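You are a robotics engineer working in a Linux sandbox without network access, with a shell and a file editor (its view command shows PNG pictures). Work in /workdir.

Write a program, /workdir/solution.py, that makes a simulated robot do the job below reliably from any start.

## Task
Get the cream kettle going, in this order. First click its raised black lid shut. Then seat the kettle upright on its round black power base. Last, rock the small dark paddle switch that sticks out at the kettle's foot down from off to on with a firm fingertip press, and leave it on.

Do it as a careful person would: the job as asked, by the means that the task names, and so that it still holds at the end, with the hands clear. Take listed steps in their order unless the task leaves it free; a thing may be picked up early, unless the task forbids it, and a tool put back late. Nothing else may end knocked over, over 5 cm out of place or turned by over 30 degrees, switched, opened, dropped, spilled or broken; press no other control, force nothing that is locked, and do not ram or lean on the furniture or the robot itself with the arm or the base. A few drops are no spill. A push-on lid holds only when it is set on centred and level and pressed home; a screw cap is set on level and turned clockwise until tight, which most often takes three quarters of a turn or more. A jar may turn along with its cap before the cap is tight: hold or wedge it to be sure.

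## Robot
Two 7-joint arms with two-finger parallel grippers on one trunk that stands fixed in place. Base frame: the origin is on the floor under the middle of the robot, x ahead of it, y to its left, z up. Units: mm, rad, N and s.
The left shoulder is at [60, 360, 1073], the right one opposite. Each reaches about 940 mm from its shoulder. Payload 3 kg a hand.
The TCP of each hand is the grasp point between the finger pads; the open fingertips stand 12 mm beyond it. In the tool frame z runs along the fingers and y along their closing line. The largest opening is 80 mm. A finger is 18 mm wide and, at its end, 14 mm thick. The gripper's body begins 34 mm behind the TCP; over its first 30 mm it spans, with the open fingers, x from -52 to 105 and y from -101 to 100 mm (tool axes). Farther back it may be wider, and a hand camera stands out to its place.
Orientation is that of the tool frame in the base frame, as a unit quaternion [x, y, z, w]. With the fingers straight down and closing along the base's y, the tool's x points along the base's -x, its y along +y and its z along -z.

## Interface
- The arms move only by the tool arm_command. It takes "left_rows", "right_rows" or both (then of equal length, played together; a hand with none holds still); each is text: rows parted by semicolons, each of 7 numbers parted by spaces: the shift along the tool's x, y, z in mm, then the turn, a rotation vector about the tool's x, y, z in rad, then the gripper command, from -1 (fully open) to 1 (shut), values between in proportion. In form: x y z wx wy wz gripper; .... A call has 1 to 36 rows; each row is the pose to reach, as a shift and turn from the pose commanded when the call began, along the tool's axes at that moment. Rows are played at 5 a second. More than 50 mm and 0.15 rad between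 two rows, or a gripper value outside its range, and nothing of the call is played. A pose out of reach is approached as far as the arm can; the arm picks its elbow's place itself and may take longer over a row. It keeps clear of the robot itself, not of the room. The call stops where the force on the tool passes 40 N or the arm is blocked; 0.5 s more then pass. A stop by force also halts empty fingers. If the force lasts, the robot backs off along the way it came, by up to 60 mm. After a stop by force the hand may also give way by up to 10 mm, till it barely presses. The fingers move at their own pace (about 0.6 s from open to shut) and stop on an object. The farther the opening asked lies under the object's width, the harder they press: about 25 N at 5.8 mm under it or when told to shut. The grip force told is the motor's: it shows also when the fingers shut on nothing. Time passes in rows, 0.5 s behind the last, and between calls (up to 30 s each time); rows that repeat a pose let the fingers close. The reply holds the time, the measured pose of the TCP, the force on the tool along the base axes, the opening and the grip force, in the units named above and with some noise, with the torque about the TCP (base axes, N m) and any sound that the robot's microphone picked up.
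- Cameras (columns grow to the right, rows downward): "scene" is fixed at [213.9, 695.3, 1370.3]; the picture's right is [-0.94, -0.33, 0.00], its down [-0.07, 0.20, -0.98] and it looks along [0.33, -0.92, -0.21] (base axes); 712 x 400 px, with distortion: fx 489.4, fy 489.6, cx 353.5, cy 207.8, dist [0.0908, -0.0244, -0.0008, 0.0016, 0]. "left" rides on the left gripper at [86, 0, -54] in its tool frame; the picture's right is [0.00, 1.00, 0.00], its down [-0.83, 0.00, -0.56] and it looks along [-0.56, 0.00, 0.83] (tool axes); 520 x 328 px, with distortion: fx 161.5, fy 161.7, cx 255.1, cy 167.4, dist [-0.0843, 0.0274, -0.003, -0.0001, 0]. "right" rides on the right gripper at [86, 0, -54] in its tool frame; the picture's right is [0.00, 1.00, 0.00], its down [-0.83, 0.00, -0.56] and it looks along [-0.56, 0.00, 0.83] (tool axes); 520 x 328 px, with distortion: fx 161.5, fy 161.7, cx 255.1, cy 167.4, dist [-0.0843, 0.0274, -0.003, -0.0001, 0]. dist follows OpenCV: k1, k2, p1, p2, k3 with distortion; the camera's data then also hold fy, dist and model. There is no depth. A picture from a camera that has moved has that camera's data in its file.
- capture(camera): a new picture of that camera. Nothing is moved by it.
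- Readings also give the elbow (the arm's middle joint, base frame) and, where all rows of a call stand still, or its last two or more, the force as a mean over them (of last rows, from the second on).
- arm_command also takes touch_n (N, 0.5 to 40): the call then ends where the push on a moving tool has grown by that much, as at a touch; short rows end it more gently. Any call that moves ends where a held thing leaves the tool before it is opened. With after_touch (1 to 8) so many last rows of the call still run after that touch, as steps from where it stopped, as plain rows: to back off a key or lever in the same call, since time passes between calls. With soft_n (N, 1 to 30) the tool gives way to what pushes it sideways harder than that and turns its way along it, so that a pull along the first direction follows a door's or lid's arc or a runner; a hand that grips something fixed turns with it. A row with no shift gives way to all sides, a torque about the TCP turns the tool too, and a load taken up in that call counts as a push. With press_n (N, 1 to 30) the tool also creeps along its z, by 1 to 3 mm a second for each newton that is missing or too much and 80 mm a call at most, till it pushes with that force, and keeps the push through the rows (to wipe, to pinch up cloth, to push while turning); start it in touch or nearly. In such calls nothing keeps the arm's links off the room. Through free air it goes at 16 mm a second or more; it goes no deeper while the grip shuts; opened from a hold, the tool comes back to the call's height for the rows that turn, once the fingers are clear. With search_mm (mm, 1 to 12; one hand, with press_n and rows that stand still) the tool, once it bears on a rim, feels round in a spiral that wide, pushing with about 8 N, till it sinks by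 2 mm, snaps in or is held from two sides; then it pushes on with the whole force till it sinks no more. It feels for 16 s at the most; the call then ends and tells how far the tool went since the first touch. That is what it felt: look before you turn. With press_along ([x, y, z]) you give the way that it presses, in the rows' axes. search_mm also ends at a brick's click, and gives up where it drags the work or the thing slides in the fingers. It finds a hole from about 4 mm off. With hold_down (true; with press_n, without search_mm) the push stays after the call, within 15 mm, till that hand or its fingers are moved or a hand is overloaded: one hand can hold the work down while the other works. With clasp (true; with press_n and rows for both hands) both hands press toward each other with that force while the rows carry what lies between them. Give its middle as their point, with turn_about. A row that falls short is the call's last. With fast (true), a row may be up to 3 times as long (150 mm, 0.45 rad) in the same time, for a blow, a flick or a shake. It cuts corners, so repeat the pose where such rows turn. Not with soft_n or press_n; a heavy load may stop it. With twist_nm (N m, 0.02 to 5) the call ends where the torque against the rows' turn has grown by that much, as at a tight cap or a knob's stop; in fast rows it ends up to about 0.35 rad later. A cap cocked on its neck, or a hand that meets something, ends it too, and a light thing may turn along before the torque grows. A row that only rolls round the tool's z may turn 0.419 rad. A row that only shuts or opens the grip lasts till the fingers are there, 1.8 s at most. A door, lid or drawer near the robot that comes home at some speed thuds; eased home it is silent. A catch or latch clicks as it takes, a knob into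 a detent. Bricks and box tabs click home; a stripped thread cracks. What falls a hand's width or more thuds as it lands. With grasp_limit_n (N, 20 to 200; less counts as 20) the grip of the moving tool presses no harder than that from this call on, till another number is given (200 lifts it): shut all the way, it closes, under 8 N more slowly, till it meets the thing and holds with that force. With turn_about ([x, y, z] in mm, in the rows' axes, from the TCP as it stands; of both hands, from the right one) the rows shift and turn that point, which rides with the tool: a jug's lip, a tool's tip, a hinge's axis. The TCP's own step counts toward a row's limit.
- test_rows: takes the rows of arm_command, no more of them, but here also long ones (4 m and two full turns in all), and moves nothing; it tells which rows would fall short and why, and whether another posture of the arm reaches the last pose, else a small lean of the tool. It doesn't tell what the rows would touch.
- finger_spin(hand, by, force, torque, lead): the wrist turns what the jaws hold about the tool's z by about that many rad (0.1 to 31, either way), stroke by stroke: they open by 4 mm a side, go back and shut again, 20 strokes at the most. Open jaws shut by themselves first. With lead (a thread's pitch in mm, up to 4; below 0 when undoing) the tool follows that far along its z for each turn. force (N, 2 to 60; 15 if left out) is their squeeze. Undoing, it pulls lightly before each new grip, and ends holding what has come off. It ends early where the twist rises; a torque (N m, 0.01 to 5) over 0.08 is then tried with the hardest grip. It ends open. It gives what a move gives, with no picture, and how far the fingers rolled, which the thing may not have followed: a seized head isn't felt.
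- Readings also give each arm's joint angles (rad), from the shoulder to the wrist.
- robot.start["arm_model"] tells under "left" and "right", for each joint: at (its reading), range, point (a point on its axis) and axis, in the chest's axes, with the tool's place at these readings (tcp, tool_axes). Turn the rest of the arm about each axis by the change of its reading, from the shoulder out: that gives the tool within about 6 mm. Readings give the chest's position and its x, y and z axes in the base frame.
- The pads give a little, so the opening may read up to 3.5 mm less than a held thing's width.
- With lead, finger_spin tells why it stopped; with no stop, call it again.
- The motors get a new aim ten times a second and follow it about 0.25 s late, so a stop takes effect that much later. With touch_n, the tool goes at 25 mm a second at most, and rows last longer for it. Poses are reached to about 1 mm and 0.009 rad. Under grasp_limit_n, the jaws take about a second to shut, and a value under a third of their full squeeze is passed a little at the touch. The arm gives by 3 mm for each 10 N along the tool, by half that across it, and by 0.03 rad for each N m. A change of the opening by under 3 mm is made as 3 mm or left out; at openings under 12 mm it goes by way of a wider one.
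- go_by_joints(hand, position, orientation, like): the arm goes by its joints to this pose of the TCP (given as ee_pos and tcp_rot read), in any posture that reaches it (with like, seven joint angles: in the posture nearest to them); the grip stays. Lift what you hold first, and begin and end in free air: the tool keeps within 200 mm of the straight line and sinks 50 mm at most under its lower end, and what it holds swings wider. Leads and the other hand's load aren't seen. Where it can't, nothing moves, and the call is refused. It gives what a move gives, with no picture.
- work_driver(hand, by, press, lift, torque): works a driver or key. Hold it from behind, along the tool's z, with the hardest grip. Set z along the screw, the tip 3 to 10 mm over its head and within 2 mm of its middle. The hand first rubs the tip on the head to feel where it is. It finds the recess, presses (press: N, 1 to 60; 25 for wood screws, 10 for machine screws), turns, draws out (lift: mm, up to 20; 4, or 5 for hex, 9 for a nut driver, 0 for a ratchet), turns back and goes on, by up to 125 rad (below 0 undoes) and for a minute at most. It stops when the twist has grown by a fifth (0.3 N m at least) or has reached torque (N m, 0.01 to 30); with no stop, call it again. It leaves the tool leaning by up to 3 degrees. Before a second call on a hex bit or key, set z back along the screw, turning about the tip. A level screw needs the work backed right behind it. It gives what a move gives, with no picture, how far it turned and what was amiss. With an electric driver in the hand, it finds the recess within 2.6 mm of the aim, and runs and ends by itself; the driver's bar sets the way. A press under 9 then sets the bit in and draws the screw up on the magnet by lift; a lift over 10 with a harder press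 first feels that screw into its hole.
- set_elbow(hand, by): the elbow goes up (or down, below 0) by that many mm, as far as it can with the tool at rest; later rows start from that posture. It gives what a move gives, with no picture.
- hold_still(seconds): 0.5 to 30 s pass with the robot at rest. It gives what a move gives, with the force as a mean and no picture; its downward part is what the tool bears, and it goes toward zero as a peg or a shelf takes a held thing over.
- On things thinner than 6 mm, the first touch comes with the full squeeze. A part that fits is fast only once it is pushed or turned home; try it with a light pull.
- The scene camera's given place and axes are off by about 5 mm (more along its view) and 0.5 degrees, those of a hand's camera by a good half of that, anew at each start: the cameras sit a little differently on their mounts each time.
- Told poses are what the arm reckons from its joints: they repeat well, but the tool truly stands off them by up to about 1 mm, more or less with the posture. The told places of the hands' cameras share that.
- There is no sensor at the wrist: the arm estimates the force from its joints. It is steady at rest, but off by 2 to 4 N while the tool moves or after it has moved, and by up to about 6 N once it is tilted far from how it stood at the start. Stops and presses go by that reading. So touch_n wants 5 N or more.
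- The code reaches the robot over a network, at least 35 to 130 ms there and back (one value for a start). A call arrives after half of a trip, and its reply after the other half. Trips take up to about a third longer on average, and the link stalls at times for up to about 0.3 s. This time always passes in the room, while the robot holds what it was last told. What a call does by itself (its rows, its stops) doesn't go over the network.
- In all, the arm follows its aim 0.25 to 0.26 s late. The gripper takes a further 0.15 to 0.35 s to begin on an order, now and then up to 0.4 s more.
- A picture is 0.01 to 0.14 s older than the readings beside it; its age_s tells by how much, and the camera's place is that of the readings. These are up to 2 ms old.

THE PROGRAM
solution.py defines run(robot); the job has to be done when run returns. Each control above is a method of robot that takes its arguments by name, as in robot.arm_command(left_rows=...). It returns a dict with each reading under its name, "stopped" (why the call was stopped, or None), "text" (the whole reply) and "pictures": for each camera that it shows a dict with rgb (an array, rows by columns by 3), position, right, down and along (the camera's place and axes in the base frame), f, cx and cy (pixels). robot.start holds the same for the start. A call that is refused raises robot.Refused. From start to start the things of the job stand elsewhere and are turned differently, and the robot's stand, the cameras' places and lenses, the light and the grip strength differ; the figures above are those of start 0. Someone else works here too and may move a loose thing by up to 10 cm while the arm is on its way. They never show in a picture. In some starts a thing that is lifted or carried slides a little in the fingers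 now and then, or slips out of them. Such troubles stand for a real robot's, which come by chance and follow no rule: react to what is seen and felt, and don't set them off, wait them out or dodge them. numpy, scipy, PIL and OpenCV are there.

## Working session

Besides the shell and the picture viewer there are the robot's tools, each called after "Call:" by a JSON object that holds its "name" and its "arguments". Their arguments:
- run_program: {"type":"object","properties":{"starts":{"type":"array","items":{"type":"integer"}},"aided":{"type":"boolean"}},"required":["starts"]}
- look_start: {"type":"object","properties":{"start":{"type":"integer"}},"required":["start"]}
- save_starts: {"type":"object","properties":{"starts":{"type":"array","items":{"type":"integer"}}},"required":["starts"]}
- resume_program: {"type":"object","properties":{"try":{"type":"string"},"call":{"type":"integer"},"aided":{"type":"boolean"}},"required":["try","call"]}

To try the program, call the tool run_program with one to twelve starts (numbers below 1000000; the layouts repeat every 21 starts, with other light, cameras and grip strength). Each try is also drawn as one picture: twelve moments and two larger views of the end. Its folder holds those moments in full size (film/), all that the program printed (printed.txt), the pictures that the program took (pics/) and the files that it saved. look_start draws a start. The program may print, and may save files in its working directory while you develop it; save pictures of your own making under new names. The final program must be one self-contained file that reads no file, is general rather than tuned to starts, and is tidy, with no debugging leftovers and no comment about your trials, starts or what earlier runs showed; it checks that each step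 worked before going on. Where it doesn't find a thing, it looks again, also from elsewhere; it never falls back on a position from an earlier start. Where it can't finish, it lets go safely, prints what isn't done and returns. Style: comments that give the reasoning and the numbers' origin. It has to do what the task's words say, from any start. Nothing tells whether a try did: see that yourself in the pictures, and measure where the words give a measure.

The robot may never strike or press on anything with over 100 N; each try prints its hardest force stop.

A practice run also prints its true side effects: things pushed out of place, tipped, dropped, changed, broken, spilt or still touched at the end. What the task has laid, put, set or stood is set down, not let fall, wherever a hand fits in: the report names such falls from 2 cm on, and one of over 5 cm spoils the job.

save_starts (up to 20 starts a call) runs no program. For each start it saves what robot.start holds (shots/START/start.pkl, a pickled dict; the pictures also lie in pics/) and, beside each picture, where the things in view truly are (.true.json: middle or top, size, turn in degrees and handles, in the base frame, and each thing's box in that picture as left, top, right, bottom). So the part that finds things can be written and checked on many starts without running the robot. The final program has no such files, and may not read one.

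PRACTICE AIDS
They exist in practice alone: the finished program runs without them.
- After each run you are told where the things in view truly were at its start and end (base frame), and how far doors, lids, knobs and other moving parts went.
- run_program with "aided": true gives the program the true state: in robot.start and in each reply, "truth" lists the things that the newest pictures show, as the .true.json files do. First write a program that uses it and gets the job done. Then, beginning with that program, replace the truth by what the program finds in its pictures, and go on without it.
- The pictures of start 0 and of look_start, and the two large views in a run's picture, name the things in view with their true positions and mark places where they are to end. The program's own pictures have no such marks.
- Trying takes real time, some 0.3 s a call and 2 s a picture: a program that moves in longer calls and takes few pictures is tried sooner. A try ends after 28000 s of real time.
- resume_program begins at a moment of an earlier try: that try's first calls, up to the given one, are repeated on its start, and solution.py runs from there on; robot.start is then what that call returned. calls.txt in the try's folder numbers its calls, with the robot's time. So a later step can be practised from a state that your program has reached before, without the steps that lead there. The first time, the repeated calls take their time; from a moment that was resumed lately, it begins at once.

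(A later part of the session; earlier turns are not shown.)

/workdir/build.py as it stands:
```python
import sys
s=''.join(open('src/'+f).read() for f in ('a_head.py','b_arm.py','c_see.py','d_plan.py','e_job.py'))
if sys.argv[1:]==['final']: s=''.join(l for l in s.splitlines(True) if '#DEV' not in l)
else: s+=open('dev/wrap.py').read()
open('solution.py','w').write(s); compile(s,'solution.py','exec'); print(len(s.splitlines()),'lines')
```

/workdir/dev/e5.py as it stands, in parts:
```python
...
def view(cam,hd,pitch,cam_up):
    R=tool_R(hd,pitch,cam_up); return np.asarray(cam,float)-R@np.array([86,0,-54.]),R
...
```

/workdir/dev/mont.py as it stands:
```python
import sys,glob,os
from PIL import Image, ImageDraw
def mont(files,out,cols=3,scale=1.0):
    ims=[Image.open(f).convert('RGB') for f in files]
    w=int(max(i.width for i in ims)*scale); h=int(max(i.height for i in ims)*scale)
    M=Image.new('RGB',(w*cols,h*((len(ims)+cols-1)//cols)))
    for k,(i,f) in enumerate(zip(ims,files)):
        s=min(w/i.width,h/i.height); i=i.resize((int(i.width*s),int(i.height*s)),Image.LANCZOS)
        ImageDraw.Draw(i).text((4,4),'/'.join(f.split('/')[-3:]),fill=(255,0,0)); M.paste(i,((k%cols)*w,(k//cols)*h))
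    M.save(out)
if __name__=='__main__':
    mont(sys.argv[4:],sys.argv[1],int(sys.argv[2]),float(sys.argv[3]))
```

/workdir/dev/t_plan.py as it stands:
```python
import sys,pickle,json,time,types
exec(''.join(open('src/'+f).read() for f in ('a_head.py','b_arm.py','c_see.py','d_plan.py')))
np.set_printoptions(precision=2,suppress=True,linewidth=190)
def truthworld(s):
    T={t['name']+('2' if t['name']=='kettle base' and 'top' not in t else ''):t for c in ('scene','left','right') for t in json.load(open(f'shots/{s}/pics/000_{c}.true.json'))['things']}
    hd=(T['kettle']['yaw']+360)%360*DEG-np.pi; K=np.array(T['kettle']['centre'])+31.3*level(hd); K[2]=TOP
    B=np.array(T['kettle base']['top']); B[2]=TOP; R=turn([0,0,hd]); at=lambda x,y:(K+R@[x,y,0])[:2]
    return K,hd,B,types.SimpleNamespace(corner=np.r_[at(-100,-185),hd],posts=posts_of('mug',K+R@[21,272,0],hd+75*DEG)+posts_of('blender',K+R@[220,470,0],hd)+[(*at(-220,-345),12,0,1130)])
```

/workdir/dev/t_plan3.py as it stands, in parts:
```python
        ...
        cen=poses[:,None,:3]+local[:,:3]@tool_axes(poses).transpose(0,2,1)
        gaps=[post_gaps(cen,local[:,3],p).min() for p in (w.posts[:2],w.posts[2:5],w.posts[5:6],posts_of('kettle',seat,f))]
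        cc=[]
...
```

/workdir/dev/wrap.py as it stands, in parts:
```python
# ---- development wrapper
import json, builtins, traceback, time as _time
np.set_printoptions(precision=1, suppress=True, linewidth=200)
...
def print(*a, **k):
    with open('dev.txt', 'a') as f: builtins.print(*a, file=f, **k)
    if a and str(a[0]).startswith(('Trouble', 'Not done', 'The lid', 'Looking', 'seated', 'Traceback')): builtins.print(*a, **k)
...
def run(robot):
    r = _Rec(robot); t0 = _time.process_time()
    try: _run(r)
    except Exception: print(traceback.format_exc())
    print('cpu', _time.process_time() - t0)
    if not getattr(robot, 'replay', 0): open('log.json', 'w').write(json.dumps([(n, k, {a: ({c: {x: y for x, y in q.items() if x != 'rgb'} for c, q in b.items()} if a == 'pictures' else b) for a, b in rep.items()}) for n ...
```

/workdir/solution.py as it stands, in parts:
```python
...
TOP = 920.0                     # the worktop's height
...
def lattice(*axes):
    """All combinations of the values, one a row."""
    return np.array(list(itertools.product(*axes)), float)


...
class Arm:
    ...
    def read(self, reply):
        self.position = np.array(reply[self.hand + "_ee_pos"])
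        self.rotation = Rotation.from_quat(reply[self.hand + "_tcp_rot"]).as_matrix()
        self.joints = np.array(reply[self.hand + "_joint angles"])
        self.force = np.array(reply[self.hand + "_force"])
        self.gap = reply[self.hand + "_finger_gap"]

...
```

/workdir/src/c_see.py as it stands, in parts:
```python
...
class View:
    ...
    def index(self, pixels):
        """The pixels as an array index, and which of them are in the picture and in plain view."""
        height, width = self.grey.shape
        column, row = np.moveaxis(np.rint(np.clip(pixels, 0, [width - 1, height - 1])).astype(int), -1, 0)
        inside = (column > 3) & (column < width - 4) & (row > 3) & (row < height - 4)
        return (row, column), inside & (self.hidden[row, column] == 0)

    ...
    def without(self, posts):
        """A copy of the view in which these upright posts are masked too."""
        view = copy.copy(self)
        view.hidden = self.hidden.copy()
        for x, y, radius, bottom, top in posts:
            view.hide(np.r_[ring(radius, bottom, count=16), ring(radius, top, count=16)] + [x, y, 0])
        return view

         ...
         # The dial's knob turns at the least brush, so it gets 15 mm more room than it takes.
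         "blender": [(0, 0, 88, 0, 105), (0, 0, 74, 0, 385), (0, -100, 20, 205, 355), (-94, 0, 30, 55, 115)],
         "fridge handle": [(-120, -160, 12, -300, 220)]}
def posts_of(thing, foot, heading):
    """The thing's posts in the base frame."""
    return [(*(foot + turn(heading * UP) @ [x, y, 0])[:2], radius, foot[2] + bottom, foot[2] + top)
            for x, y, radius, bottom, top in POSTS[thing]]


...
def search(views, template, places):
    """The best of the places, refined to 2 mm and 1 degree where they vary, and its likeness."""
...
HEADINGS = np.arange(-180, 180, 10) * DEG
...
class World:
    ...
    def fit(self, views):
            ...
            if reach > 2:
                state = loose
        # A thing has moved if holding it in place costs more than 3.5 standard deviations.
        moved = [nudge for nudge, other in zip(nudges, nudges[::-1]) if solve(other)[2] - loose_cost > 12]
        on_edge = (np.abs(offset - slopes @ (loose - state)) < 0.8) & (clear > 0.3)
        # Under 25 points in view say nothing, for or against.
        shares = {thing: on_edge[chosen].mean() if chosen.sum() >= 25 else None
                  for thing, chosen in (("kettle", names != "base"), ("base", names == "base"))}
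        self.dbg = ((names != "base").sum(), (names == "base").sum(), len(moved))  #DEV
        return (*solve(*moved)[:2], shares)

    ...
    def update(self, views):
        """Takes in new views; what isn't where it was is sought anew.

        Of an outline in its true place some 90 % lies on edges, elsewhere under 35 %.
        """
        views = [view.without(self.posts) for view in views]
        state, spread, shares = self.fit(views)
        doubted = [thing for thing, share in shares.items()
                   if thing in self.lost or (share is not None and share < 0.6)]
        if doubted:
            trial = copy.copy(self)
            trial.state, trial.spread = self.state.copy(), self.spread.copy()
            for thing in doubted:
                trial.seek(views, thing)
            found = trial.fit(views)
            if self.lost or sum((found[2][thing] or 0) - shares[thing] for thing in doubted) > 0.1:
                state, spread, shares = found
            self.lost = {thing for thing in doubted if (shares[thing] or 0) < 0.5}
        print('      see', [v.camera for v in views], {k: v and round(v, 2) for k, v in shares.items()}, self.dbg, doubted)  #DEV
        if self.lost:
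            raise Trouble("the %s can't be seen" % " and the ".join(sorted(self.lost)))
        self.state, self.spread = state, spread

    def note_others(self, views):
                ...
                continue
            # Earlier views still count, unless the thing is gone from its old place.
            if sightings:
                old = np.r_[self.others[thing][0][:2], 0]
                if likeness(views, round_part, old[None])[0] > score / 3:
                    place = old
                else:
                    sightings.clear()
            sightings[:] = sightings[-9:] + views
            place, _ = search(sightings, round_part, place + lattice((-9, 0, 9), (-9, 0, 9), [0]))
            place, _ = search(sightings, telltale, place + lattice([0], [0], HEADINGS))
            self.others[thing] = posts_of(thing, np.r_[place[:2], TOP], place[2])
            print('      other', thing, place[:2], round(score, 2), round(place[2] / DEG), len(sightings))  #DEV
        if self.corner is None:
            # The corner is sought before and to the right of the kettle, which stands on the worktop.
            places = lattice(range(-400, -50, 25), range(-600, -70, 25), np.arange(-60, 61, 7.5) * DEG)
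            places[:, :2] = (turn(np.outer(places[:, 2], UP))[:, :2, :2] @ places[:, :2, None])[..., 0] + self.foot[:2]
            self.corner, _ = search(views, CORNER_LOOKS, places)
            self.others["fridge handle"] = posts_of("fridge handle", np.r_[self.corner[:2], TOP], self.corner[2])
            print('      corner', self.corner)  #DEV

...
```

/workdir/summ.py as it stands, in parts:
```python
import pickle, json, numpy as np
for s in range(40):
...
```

```bash
cd /workdir && for d in runs/00[3-9]*; do ls -l $d | grep -v "^d\|total\|calls.txt\|film.png\|printed.txt\|solution.py" | awk -v d=$d '{print d,$5,$9}'; done | head -20; tail -3 runs/011_start18/printed.txt; cat dev/t_over.py
```

```text
runs/003_start11 4107649 log.pkl
runs/004_start11 6335917 log.pkl
runs/005_start11 2568603 log.pkl
runs/006_start11 6678875 log.pkl
runs/007_start16 7060936 log.pkl
runs/007_start4 7060714 log.pkl
runs/008_start1 7569509 log.pkl
runs/009_start14 6693 dev.txt
runs/009_start14 7568297 log.pkl
runs/009_start15 6054 dev.txt
runs/009_start15 7570843 log.pkl
runs/009_start20 6976 dev.txt
runs/009_start20 7571917 log.pkl
runs/009_start22 6407 dev.txt
runs/009_start22 7569499 log.pkl
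runs/009_start28 6389 dev.txt
runs/009_start28 7575397 log.pkl
runs/009_start35 6217 dev.txt
runs/009_start35 7567086 log.pkl
runs/009_start36 6404 dev.txt
seated? [ 1.6  0.8 -0.1] 0.6782459849429079
Trouble: the base can't be seen.
The lid is shut, the kettle is on its base and the switch is on.
import sys,pickle,json,time,types
A=sys.argv[1:]; __name__='x'; exec(open('dev/t_plan.py').read()); exec(open('src/c_see.py').read())
c=np.array([216,470,0.]); m=np.array([21,272,0.])
line=lambda a,b:np.linspace(a,b,80)
P=[c+ring(r,z,count=90) for r,z in ((84,0),(86,50),(78,100),(54,138),(52,165),(68,230),(74,365))]+[c+line([0,-118,215],[0,-118,330]),c+line([-112,0,65],[-112,0,95])]
P+=[m+ring(r,z,count=60) for r,z in ((33,0),(38,88))]+[line([-3,205,25],[-3,205,75])]
P+=[line([-95,-185,0],[500,-185,0]),line([-95,-185,0],[-95,700,0]),line([-170,-305,-300],[-170,-305,600]),line([-170,-305,0],[500,-305,0]),line([-220,-345,-200],[-220,-345,230])]
P=np.concatenate(P); T=[]
for s,cams in ((12,('scene','left')),(9,('right',)),(19,('scene','right')),(6,('left',))):
    st=pickle.load(open(f'shots/{s}/start.pkl','rb')); arms=[Arm(st,h) for h in HANDS]; K,hd,B,tw=truthworld(s)
    w=World(); V=[View(c,p,arms,w.state) for c,p in st['pictures'].items()]
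    w.place(KETTLE,[*K,0,0,hd],[.3,.3,.2,.001,.001,.005]); w.place(BASE,B[:2],[.3,.3]); x,_,seen=w.fit(V)
    for v in V:
        if v.camera not in cams: continue
        v.mount=x[CAMERA[v.camera]]; S=900/v.grey.shape[1]; im=cv2.resize(v.picture['rgb'],None,fx=S,fy=S,interpolation=cv2.INTER_CUBIC)
        L=v.local(K+P@turn([0,0,hd]).T)
        for q in v.pixels(L[L[:,2]>30]): cv2.circle(im,tuple(((q+.5)*S-.5).round().astype(int)),1,(0,255,0),-1)
        T.append(im[:505])
cv2.imwrite('m.png',np.vstack([np.hstack(T[i:i+2]) for i in (0,2,4)])[...,::-1])
```

```bash
cd /workdir && df -h . | tail -1 && python3 - <<'E'
p='dev/wrap.py'; s=open(p).read()
s=s[:s.index("    if not getattr(robot, 'replay'")]+"    if not globals().get('REPLAY'): pickle.dump([(n, k, {a: ({c: {x: y for x, y in q.items() if x != 'rgb'} for c, q in b.items()} if a == 'pictures' else b) for a, b in rep.items()}) for n, k, rep in r.log], open('log.pkl', 'wb'))\n"
s=s.replace('import json,','import pickle,')
open(p,'w').write(s)

p='src/c_see.py'; s=open(p).read()
s=s.replace('''"blender": [(0, 0, 88, 0, 105), (0, 0, 74, 0, 385), (0, -100, 20, 205, 355), (-94, 0, 30, 55, 115)]''',
 '''"blender": [(0, 0, 74, 150, 385), (0, 0, 74, 0, 150), (0, 0, 88, 0, 105), (0, -100, 20, 205, 355),
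                     (-94, 0, 30, 55, 115)]''')
s=s.replace('''            sightings[:] = sightings[-9:] + views
''','''            sightings += views
''')
s=s.replace('''            place, _ = search(sightings, telltale, place + lattice([0], [0], HEADINGS))
            self.others[thing] = posts_of(thing, np.r_[place[:2], TOP], place[2])
''','''            foot = np.r_[place[:2], TOP]
            beside = [view.without(posts_of(thing, foot, 0)[:1]) for view in sightings]
            place, _ = search(beside, telltale, place + lattice([0], [0], HEADINGS))
            self.others[thing] = posts_of(thing, foot, place[2])
''')
s=s.replace('''        self.dbg =''','''        # Under the kettle the base's rim lies in deep shadow, and the base can't be moved alone.
        if np.hypot(*(self.foot - self.base)[:2]) < 60 and "base" not in self.lost:
            shares["base"] = None
        self.dbg =''')
s=s.replace("{k: v and round(v, 2) for k, v in shares.items()}, self.dbg","{k: v and round(float(v), 2) for k, v in shares.items()}, [int(v) for v in self.dbg]")
open(p,'w').write(s)
E
cat > dev/replay.py <<'E'
"""python3 dev/replay.py RUNDIR : replays the logged replies to the present solution.py (pictures and readings in order)."""
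import sys,os,pickle,glob,numpy as np
from PIL import Image
def load(d):
    log=pickle.load(open(d+'/log.pkl','rb')); files=sorted(glob.glob(d+'/pics/*.png')); i=0
    for n,k,rep in log:
        P=rep.get('pictures') or {}
        if n=='start':
            for c,p in P.items(): p['rgb']=np.array(Image.open(d+'/pics/000_%s.png'%c).convert('RGB')); p['file']='000_'+c
            files=[f for f in files if '/000_' not in f]
        elif n=='capture':
            for c,p in P.items():
                assert files[i].endswith(c+'.png'),(files[i],c); p['rgb']=np.array(Image.open(files[i]).convert('RGB')); p['file']=os.path.basename(files[i])[:-4]; i+=1
    return log
class Done(BaseException): pass
class Fake:
    class Refused(Exception): pass
    def __init__(s,log): s.log=log; s.start=log[0][2]; s.i=1
    def __getattr__(s,n):
        def f(**k):
            if n=='capture':
                while s.i<len(s.log) and s.log[s.i][0]!='capture':
                    print('   (skipping logged move %d)'%s.i); s.i+=1
            if s.i>=len(s.log): raise Done
            if s.log[s.i][0]!=n:
                print('   (extra move)'); return [r for m,_,r in s.log[:s.i] if m=='arm_command'][-1]
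            s.i+=1; return s.log[s.i-1][2]
        return f
def module(path='/workdir/solution.py'):
    G={'REPLAY':1,'__name__':'sol'}; exec(compile(open(path).read(),path,'exec'),G); G['print']=print; return G
if __name__=='__main__':
    G=module()
    try: G['run'](Fake(load(sys.argv[1])))
    except Done: print('log ended')
E
sed -i 's/w.posts\[2:5\],w.posts\[5:6\]/w.posts[2:6],w.posts[6:7]/' dev/t_plan3.py; python3 build.py
```

```text
/dev/vda        252G  1.9G   80G   3% /
1209 lines
```

Call:
{"name": "run_program", "arguments": {"starts": [6,8,9,10,5,13], "aided": true}}

```text
start 6: the program ran to its end; ended at 145 s after 73 calls; force stops 0; side effects: none; picture: runs/012_start6/film.png
truly, at the start (base frame, mm): kettle lid middle [493.0, 323.0, 1176.0], turned to 81.8 degrees (shut 0.0, open 82.0); kettle middle [508.0, 338.0, 1018.0], turned -135.0 degrees; kettle base top [732.0, 654.0, 937.0], turned 143.0 degrees; kettle switch middle [423.0, 390.0, 942.0], turned to 0.0 degrees (shut 0.0, open 14.0); blender lid middle [354.0, 849.0, 1282.0], turned -45.0 degrees; tea mug middle [362.0, 551.0, 964.0], turned -60.0 degrees; blender jug middle [371.0, 831.0, 1173.0], turned -45.0 degrees
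truly, at the end (base frame, mm): kettle lid middle [732.0, 653.0, 1135.0], turned to -0.0 degrees (shut 0.0, open 82.0); kettle middle [718.0, 628.0, 1034.0], turned -119.0 degrees; kettle switch middle [623.0, 655.0, 949.0], turned to 14.0 degrees (shut 0.0, open 14.0); blender lid middle [354.0, 849.0, 1282.0], turned -45.0 degrees; blender jug middle [371.0, 831.0, 1173.0], turned -45.0 degrees; tea mug middle [362.0, 551.0, 964.0], turned -60.0 degrees; kettle base middle [732.0, 654.0, 931.0], turned -17.0 degrees; blender middle [354.0, 849.0, 995.0], turned -45.0 degrees; kettle base plug middle [929.0, 674.0, 1060.0], turned -45.0 degrees
truly, parts that move: kettle lid turns from 0 (shut) to 82 (open) degrees: 81.8 at the start, -0 to 81.8 on the way, -0 at the end; kettle switch turns from 0 (shut) to 14 (open) degrees: 0 at the start, 0 to 14 on the way, 14 at the end; candle drawer slides from 0 (shut) to 457 (open) mm: 0 at the start, 0 to 0 on the way, 0 at the end; blender speed dial turns from 0 (shut) to 120 (open) degrees: 0 at the start, 0 to 0 on the way, 0 at the end; kitchen window right handle turns from 0 (shut) to 90 (open) degrees: 0 at the start, 0 to 0 on the way, 0 at the end
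seated? [1.3 1.8 0.3] 0.2406189298008093
The lid is shut, the kettle is on its base and the switch is on.

start 8: the program ran to its end; ended at 145 s after 65 calls; force stops 0; side effects: none; picture: runs/012_start8/film.png
truly, at the start (base frame, mm): kettle lid middle [577.0, -71.0, 1176.0], turned to 81.8 degrees (shut 0.0, open 82.0); kettle middle [599.0, -70.0, 1018.0], turned -180.0 degrees; kettle base top [944.0, -115.0, 937.0], turned 143.0 degrees; kettle switch middle [575.0, 27.0, 942.0], turned to 0.0 degrees (shut 0.0, open 14.0); blender lid middle [850.0, 400.0, 1282.0], turned -90.0 degrees; tea mug middle [646.0, 183.0, 964.0], turned -105.0 degrees
truly, at the end (base frame, mm): kettle lid middle [942.0, -116.0, 1135.0], turned to -0.0 degrees (shut 0.0, open 82.0); kettle middle [914.0, -115.0, 1034.0], turned -180.0 degrees; kettle switch middle [891.0, -20.0, 949.0], turned to 14.0 degrees (shut 0.0, open 14.0); kettle base middle [944.0, -115.0, 931.0], turned -17.0 degrees; kettle base plug middle [1133.0, -130.0, 1060.0], turned -90.0 degrees; tea mug middle [646.0, 183.0, 964.0], turned -105.0 degrees; blender jug middle [850.0, 375.0, 1173.0], turned -90.0 degrees; blender lid middle [850.0, 400.0, 1282.0], turned -90.0 degrees; kitchen window right handle middle [1148.0, 177.0, 1425.0], turned to 0.0 degrees (shut 0.0, open 90.0); kettle base cord middle [1091.0, -60.0, 938.0]; fridge door middle [491.0, -669.0, 1262.0], turned to 0.0 degrees (shut 0.0, open 112.0)
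truly, parts that move: kettle lid turns from 0 (shut) to 82 (open) degrees: 81.8 at the start, -0 to 81.8 on the way, -0 at the end; kettle switch turns from 0 (shut) to 14 (open) degrees: 0 at the start, 0 to 14 on the way, 14 at the end; fridge door turns from 0 (shut) to 112 (open) degrees: 0 at the start, 0 to 0 on the way, 0 at the end; candle drawer slides from 0 (shut) to 457 (open) mm: 0 at the start, 0 to 0 on the way, 0 at the end; kitchen window right handle turns from 0 (shut) to 90 (open) degrees: 0 at the start, 0 to 0 on the way, 0 at the end; blender speed dial turns from 0 (shut) to 120 (open) degrees: 0 at the start, 0 to 0 on the way, 0 at the end
seated? [ 1.5 -0.5  0.1] 0.3246932826967565
The lid is shut, the kettle is on its base and the switch is on.

start 9: the program ran to its end; ended at 148 s after 71 calls; force stops 0; side effects: none; picture: runs/012_start9/film.png
truly, at the start (base frame, mm): kettle lid middle [577.0, -70.0, 1176.0], turned to 81.8 degrees (shut 0.0, open 82.0); kettle middle [599.0, -70.0, 1018.0], turned -180.0 degrees; kettle base top [940.0, -166.0, 937.0], turned 155.0 degrees; kettle switch middle [575.0, 27.0, 942.0], turned to 0.0 degrees (shut 0.0, open 14.0); tea mug middle [645.0, 184.0, 964.0], turned -105.0 degrees; fridge door middle [491.0, -669.0, 1262.0], turned to 0.0 degrees (shut 0.0, open 112.0)
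truly, at the end (base frame, mm): kettle lid middle [937.0, -164.0, 1135.0], turned to -0.0 degrees (shut 0.0, open 82.0); kettle middle [909.0, -160.0, 1034.0], turned 172.0 degrees; kettle switch middle [899.0, -62.0, 948.0], turned to 14.0 degrees (shut 0.0, open 14.0); kettle base plug middle [1133.0, -130.0, 1060.0], turned -90.0 degrees; kettle base middle [940.0, -166.0, 931.0], turned -5.0 degrees; kettle base cord middle [1073.0, -72.0, 938.0]; tea mug middle [645.0, 184.0, 964.0], turned -105.0 degrees; blender jug middle [850.0, 375.0, 1173.0], turned -90.0 degrees; fridge door middle [491.0, -669.0, 1262.0], turned to 0.0 degrees (shut 0.0, open 112.0)
truly, parts that move: kettle lid turns from 0 (shut) to 82 (open) degrees: 81.8 at the start, -0 to 81.8 on the way, -0 at the end; kettle switch turns from 0 (shut) to 14 (open) degrees: 0 at the start, 0 to 14 on the way, 14 at the end; fridge door turns from 0 (shut) to 112 (open) degrees: 0 at the start, 0 to 0 on the way, 0 at the end; candle drawer slides from 0 (shut) to 457 (open) mm: 0 at the start, 0 to 0 on the way, 0 at the end; blender drive turns from 0 (shut) to 180 (open) degrees: -0 at the start, -0 to -0 on the way, -0 at the end
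seated? [ 0.5  1.1 -0. ] 0.3502571046093862
The lid is shut, the kettle is on its base and the switch is on.

start 10: the program ran to its end; ended at 136 s after 69 calls; force stops 0; side effects: none; picture: runs/012_start10/film.png
truly, at the start (base frame, mm): kettle lid middle [577.0, -121.0, 1176.0], turned to 81.8 degrees (shut 0.0, open 82.0); kettle middle [599.0, -120.0, 1018.0], turned -180.0 degrees; kettle base top [871.0, -182.0, 937.0], turned -15.0 degrees; kettle switch middle [575.0, -23.0, 942.0], turned to 0.0 degrees (shut 0.0, open 14.0)
truly, at the end (base frame, mm): kettle lid middle [869.0, -183.0, 1135.0], turned to -0.0 degrees (shut 0.0, open 82.0); kettle middle [841.0, -182.0, 1034.0], turned -180.0 degrees; kettle switch middle [817.0, -87.0, 949.0], turned to 14.0 degrees (shut 0.0, open 14.0); kettle base middle [871.0, -182.0, 931.0], turned -174.0 degrees; tea mug middle [646.0, 133.0, 964.0], turned -105.0 degrees; blender jug middle [850.0, 325.0, 1173.0], turned -90.0 degrees; blender lid middle [850.0, 350.0, 1282.0], turned -90.0 degrees; kettle base cord middle [1003.0, -233.0, 941.0]; kettle base plug middle [1133.0, -180.0, 1060.0], turned -90.0 degrees
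truly, parts that move: kettle lid turns from 0 (shut) to 82 (open) degrees: 81.8 at the start, -0 to 81.8 on the way, -0 at the end; kettle switch turns from 0 (shut) to 14 (open) degrees: 0 at the start, 0 to 14 on the way, 14 at the end; candle drawer slides from 0 (shut) to 457 (open) mm: 0 at the start, 0 to 0 on the way, 0 at the end; blender drive turns from 0 (shut) to 180 (open) degrees: -0 at the start, -0 to -0 on the way, -0 at the end; blender speed dial turns from 0 (shut) to 120 (open) degrees: 0 at the start, 0 to 0 on the way, 0 at the end
seated? [ 1.6 -1.  -0.3] 0.3062078073891554
The lid is shut, the kettle is on its base and the switch is on.

start 5: the program ran to its end; ended at 119 s after 68 calls; force stops 0; side effects: none; picture: runs/012_start5/film.png
truly, at the start (base frame, mm): kettle lid middle [577.0, -71.0, 1176.0], turned to 81.8 degrees (shut 0.0, open 82.0); kettle middle [599.0, -70.0, 1018.0], turned -180.0 degrees; kettle base top [917.0, -109.0, 937.0], turned -54.0 degrees; kettle switch middle [575.0, 27.0, 942.0], turned to 0.0 degrees (shut 0.0, open 14.0)
truly, at the end (base frame, mm): kettle lid middle [916.0, -109.0, 1135.0], turned to -0.0 degrees (shut 0.0, open 82.0); kettle middle [888.0, -112.0, 1034.0], turned -173.0 degrees; kettle switch middle [854.0, -20.0, 949.0], turned to 14.0 degrees (shut 0.0, open 14.0); kettle base middle [917.0, -109.0, 931.0], turned 146.0 degrees; tea mug middle [646.0, 183.0, 964.0], turned -105.0 degrees; blender lid middle [850.0, 400.0, 1282.0], turned -90.0 degrees; blender jug middle [850.0, 375.0, 1173.0], turned -90.0 degrees; kettle base plug middle [1133.0, -130.0, 1060.0], turned -90.0 degrees; kettle base cord middle [993.0, -175.0, 944.0]; kitchen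 window right handle middle [1148.0, 177.0, 1425.0], turned to 0.0 degrees (shut 0.0, open 90.0); fridge door middle [491.0, -669.0, 1262.0], turned to 0.0 degrees (shut 0.0, open 112.0)
truly, parts that move: kettle lid turns from 0 (shut) to 82 (open) degrees: 81.8 at the start, -0 to 81.8 on the way, -0 at the end; kettle switch turns from 0 (shut) to 14 (open) degrees: 0 at the start, 0 to 14 on the way, 14 at the end; fridge door turns from 0 (shut) to 112 (open) degrees: 0 at the start, 0 to 0 on the way, 0 at the end; candle drawer slides from 0 (shut) to 457 (open) mm: 0 at the start, 0 to 0 on the way, 0 at the end; kitchen window right handle turns from 0 (shut) to 90 (open) degrees: 0 at the start, 0 to 0 on the way, 0 at the end; blender speed dial turns from 0 (shut) to 120 (open) degrees: 0 at the start, 0 to 0 on the way, 0 at the end
seated? [2.  0.6 0.3] 0.45731672885408414
The lid is shut, the kettle is on its base and the switch is on.

start 13: the program ran to its end; ended at 149 s after 66 calls; force stops 0; side effects: none; picture: runs/012_start13/film.png
truly, at the start (base frame, mm): kettle lid middle [627.0, -21.0, 1176.0], turned to 81.8 degrees (shut 0.0, open 82.0); kettle middle [649.0, -20.0, 1018.0], turned -180.0 degrees; kettle base top [881.0, 80.0, 937.0], turned 168.0 degrees; kettle switch middle [625.0, 77.0, 942.0], turned to 0.0 degrees (shut 0.0, open 14.0)
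truly, at the end (base frame, mm): kettle lid middle [880.0, 80.0, 1135.0], turned to -0.0 degrees (shut 0.0, open 82.0); kettle middle [857.0, 63.0, 1034.0], turned -142.0 degrees; kettle switch middle [780.0, 124.0, 949.0], turned to 14.0 degrees (shut 0.0, open 14.0); tea mug middle [696.0, 233.0, 964.0], turned -105.0 degrees; kettle base middle [881.0, 80.0, 931.0], turned 8.0 degrees; blender lid middle [900.0, 450.0, 1282.0], turned -90.0 degrees; blender jug middle [900.0, 425.0, 1173.0], turned -90.0 degrees; fridge door middle [541.0, -619.0, 1262.0], turned to 0.0 degrees (shut 0.0, open 112.0); blender speed dial middle [807.0, 450.0, 1005.0], turned to 0.0 degrees (shut 0.0, open 120.0); blender drive middle [900.0, 450.0, 1066.0], turned to -0.0 degrees (shut 0.0, open 180.0)
truly, parts that move: kettle lid turns from 0 (shut) to 82 (open) degrees: 81.8 at the start, -0 to 81.8 on the way, -0 at the end; kettle switch turns from 0 (shut) to 14 (open) degrees: 0 at the start, 0 to 14 on the way, 14 at the end; fridge door turns from 0 (shut) to 112 (open) degrees: 0 at the start, 0 to 0 on the way, 0 at the end; candle drawer slides from 0 (shut) to 457 (open) mm: 0 at the start, 0 to 0 on the way, 0 at the end; blender speed dial turns from 0 (shut) to 120 (open) degrees: 0 at the start, 0 to 0 on the way, 0 at the end; blender drive turns from 0 (shut) to 180 (open) degrees: -0 at the start, -0 to -0 on the way, -0 at the end
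seated? [ 1.   1.7 -0.2] 0.35930992221316743
The lid is shut, the kettle is on its base and the switch is on.
```

```bash
cd /workdir && cat > dev/summ.py <<'E'
import sys,re,glob,ast,numpy as np
for d in sys.argv[1:]:
    L=open(d+'/dev.txt').read().splitlines(); ks=[];bs=[];out=[];eK=[];eB=[];mv=0
    for l in L:
        if l.startswith('      see'):
            sh=ast.literal_eval(re.search(r'\{.*\}',l).group()); ks.append(sh['kettle']); bs.append(sh['base']); m=re.search(r'\} \[\d+, \d+, (\d)\] (.*)',l)
            if m and (m.group(1)!='0' or (m.group(2)!='[]' and len(ks)>1)): out.append('look%d moved%s doubt%s'%(len(ks),m.group(1),m.group(2)))
        elif 'ERR K' in l:
            a=re.search(r'ERR K \[(.*?)\].*B \[(.*?)\]',l); eK.append(np.abs(np.array(a.group(1).split(),float)).max()); eB.append(np.abs(np.array(a.group(2).split(),float)).max())
        elif l.startswith(('carry plan','press plan','depth','Trouble','Looking','Not done','Traceback','seated')): out.append(re.sub(r'\s+',' ',re.sub(r'(\d\.\d\d)\d+',r'\1',l)).replace(' plan',''))
        elif 'agree' in l: out.append(' '.join(l.split()[1:]))
        elif 'stopped in' in l: out.append('STOP@'+l.split()[2])
    mug=[l.split()[-2] for l in L if 'other mug' in l]
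    print(d.split('/')[-1],'minshare %.2f %.2f'%(min(k for k in ks if k),min(b for b in bs if b)),'err %.1f %.1f'%(max(eK[1:]),max(eB[1:])) if eK else '','mug',' '.join(mug),'|','; '.join(out))
E
python3 dev/summ.py runs/012*; python3 dev/mont.py /tmp/m.png 3 1 runs/012_start9/film/{03,04,05,06,07,08,09,10,11}*.png
```

```text
012_start10 minshare 0.75 0.82 err 2.1 1.1 mug 67 74 8 74 74 | STOP@29.2; lid 82 0 23; lid 0 19 22; carry 0.13 left 0.0 -0.12; seated? [ 1.6 -1. -0.3] 0.30; press 0.12 left [30. 50. 45.] 0.0; press 0.11 left [45. 50. 30.] 0.0; press 0.08 left [45. 50. 30.] 0.0; depth 10.53; paddle 14 26 28; paddle 0 6 12
012_start13 minshare 0.73 0.92 err 1.6 1.9 mug 47 49 -137 -137 | STOP@30.1; lid 82 0 19; lid 0 18 20; carry 0.25 left 0.0 37.30; seated? [ 1. 1.7 -0.2] 0.35; press 0.16 left [ 0. 65. 15.] 1.0; press 0.11 left [ 0. 65. 15.] 1.0; depth 9.63; paddle 14 26 28; paddle 0 7 19
012_start5 minshare 0.77 0.84 err 2.3 2.0 mug 72 72 72 72 | STOP@28.4; lid 82 0 21; lid 0 18 18; carry 0.08 left 0.0 7.53; seated? [2. 0.6 0.3] 0.45; press 0.11 left [30. 50. 45.] 0.0; press 0.06 left [30. 50. 45.] 0.0; depth 11.82; paddle 14 22 23; paddle 0 6 10
012_start6 minshare 0.76 0.73 err 1.3 1.2 mug 109 -60 -60 -60 -120 | STOP@32.6; lid 82 0 61; lid 0 25 42; carry 0.08 left 0.0 59.95; STOP@81.8; seated? [1.3 1.8 0.3] 0.24; press 0.06 left [ 0. 57.5 15. ] 0.0; press 0.77 left [ 45. 27.5 195. ] 1.0; press 0.72 left [ 45. 27.5 195. ] 1.0; depth 11.48; paddle 14 6 6; paddle 0 5 6
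012_start8 minshare 0.73 0.98 err 1.7 1.2 mug 79 79 79 79 | STOP@30.5; lid 82 0 21; lid 0 17 21; carry 0.22 left 0.0 -0.22; seated? [ 1.5 -0.5 0.1] 0.32; press 0.21 left [45. 42.5 45. ] 0.0; press 0.16 left [45. 42.5 45. ] 0.0; depth 10.82; paddle 14 23 24; paddle 0 6 11
012_start9 minshare 0.75 0.90 err 1.9 0.9 mug 68 68 | STOP@30.6; lid 82 0 29; lid 0 17 19; carry 0.65 right -50.0 -7.53; seated? [ 0.5 1.1 -0. ] 0.35; press 0.31 left [ 60. 35. 195.] 1.0; press 0.26 left [ 60. 35. 195.] 1.0; depth 9.56; paddle 14 18 24; paddle 0 17 20
```

View /workdir/runs/012_start9/film.png

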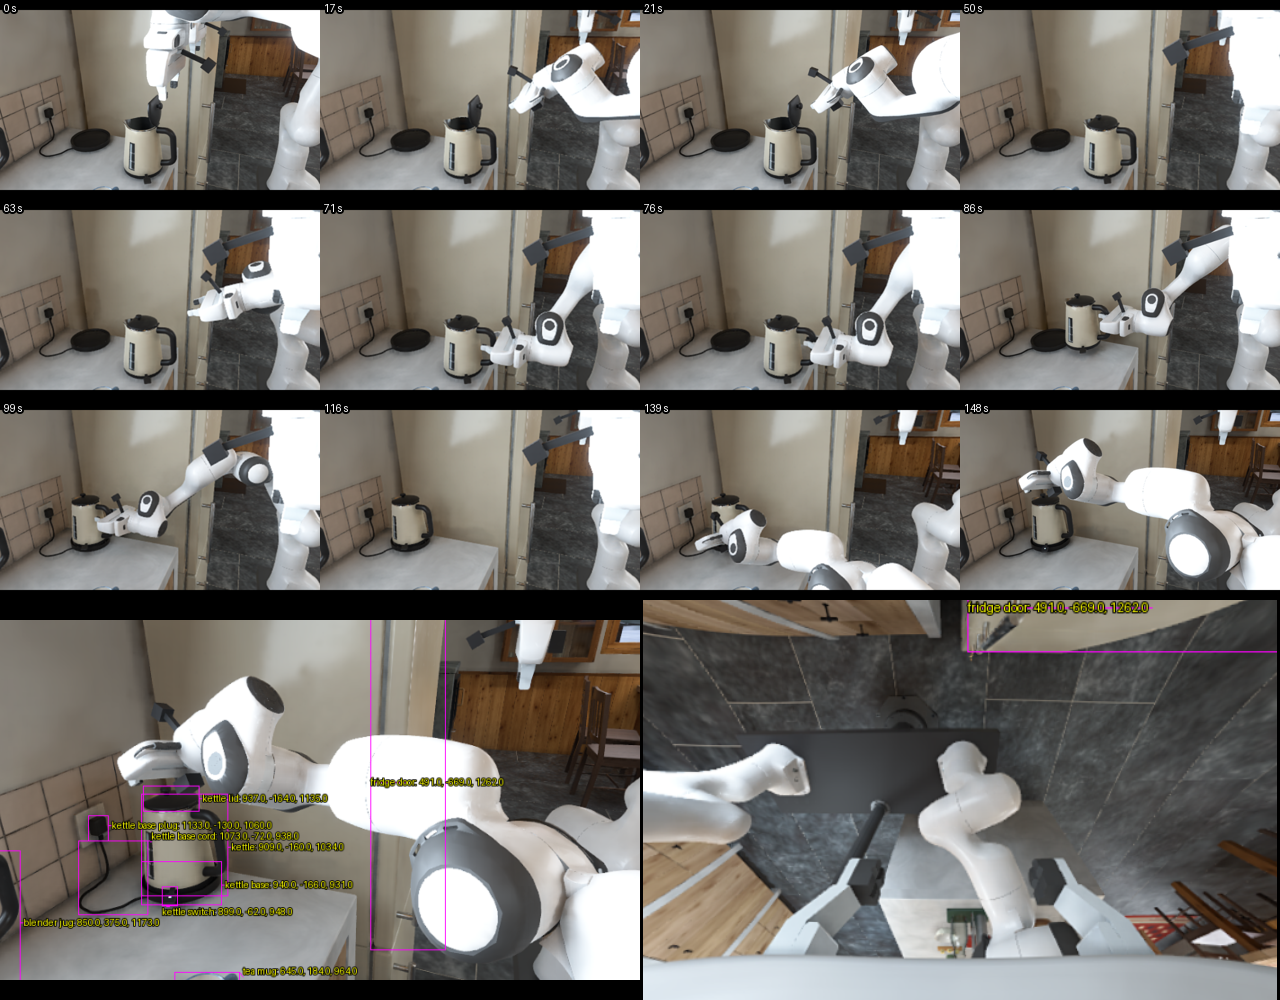

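```bash
cd /workdir && grep "other\|plan" runs/012_start6/dev.txt runs/012_start9/dev.txt runs/012_start13/dev.txt| cut -c1-120; F=""; for s in 012_start6 012_start9 012_start10 012_start13 011_start24 011_start12; do F="$F $(ls runs/$s/pics/*left.png | tail -2) $(ls runs/$s/pics/*scene.png | tail -1)"; done; python3 dev/mont.py /tmp/m.png 3 0.9 $F
```

```text
runs/012_start6/dev.txt:      other mug [354. 562.] 1.16 109 3
runs/012_start6/dev.txt:      other blender [352. 850.] 0.68 43 3
runs/012_start6/dev.txt:      other mug [358. 560.] 0.58 -60 6
runs/012_start6/dev.txt:      other blender [352. 850.] 0.72 49 6
runs/012_start6/dev.txt:carry plan 0.08080333436470626 left 0.0 59.957408374756554
runs/012_start6/dev.txt:      other mug [358. 560.] 0.6 -60 9
runs/012_start6/dev.txt:      other blender [352. 850.] 0.75 49 9
runs/012_start6/dev.txt:press plan 0.06662503626824907 left [ 0.  57.5 15. ] 0.0
runs/012_start6/dev.txt:      other mug [358. 560.] 0.59 -60 12
runs/012_start6/dev.txt:      other blender [724. 652.] 0.41 -68 3
runs/012_start6/dev.txt:press plan 0.7750190625146255 left [ 45.   27.5 195. ] 1.0
runs/012_start6/dev.txt:      other mug [358. 560.] 0.59 -120 15
runs/012_start6/dev.txt:      other blender [724. 652.] 0.4 -68 6
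runs/012_start6/dev.txt:press plan 0.726073702706368 left [ 45.   27.5 195. ] 1.0
runs/012_start9/dev.txt:      other mug [656. 202.] 1.18 68 3
runs/012_start9/dev.txt:      other blender [846. 402.] 0.95 2 3
runs/012_start9/dev.txt:      other mug [656. 204.] 0.93 68 6
runs/012_start9/dev.txt:      other blender [846. 402.] 0.66 1 6
runs/012_start9/dev.txt:carry plan 0.6515893223234187 right -50.0 -7.533904698274781
runs/012_start9/dev.txt:      other blender [846. 402.] 0.65 1 9
runs/012_start9/dev.txt:      other blender [846. 402.] 0.54 1 12
runs/012_start9/dev.txt:press plan 0.3179627614231932 left [ 60.  35. 195.] 1.0
runs/012_start9/dev.txt:      other blender [848. 404.] 0.51 -2 15
runs/012_start9/dev.txt:press plan 0.26386262982046516 left [ 60.  35. 195.] 1.0
runs/012_start13/dev.txt:      other mug [700. 248.] 1.33 47 3
runs/012_start13/dev.txt:      other blender [912. 464.] 1.1 16 3
runs/012_start13/dev.txt:      other mug [700. 248.] 0.73 49 6
runs/012_start13/dev.txt:      other blender [911. 467.] 1.01 -21 6
runs/012_start13/dev.txt:carry plan 0.25649190661842525 left 0.0 37.30570405716812
runs/012_start13/dev.txt:      other mug [698. 246.] 0.94 -137 9
runs/012_start13/dev.txt:      other blender [909. 467.] 1.11 -16 9
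runs/012_start13/dev.txt:press plan 0.1664495024020637 left [ 0. 65. 15.] 1.0
runs/012_start13/dev.txt:      other mug [698. 246.] 0.82 -137 12
runs/012_start13/dev.txt:      other blender [911. 467.] 1.05 -19 12
runs/012_start13/dev.txt:press plan 0.1163237516297613 left [ 0. 65. 15.] 1.0
```

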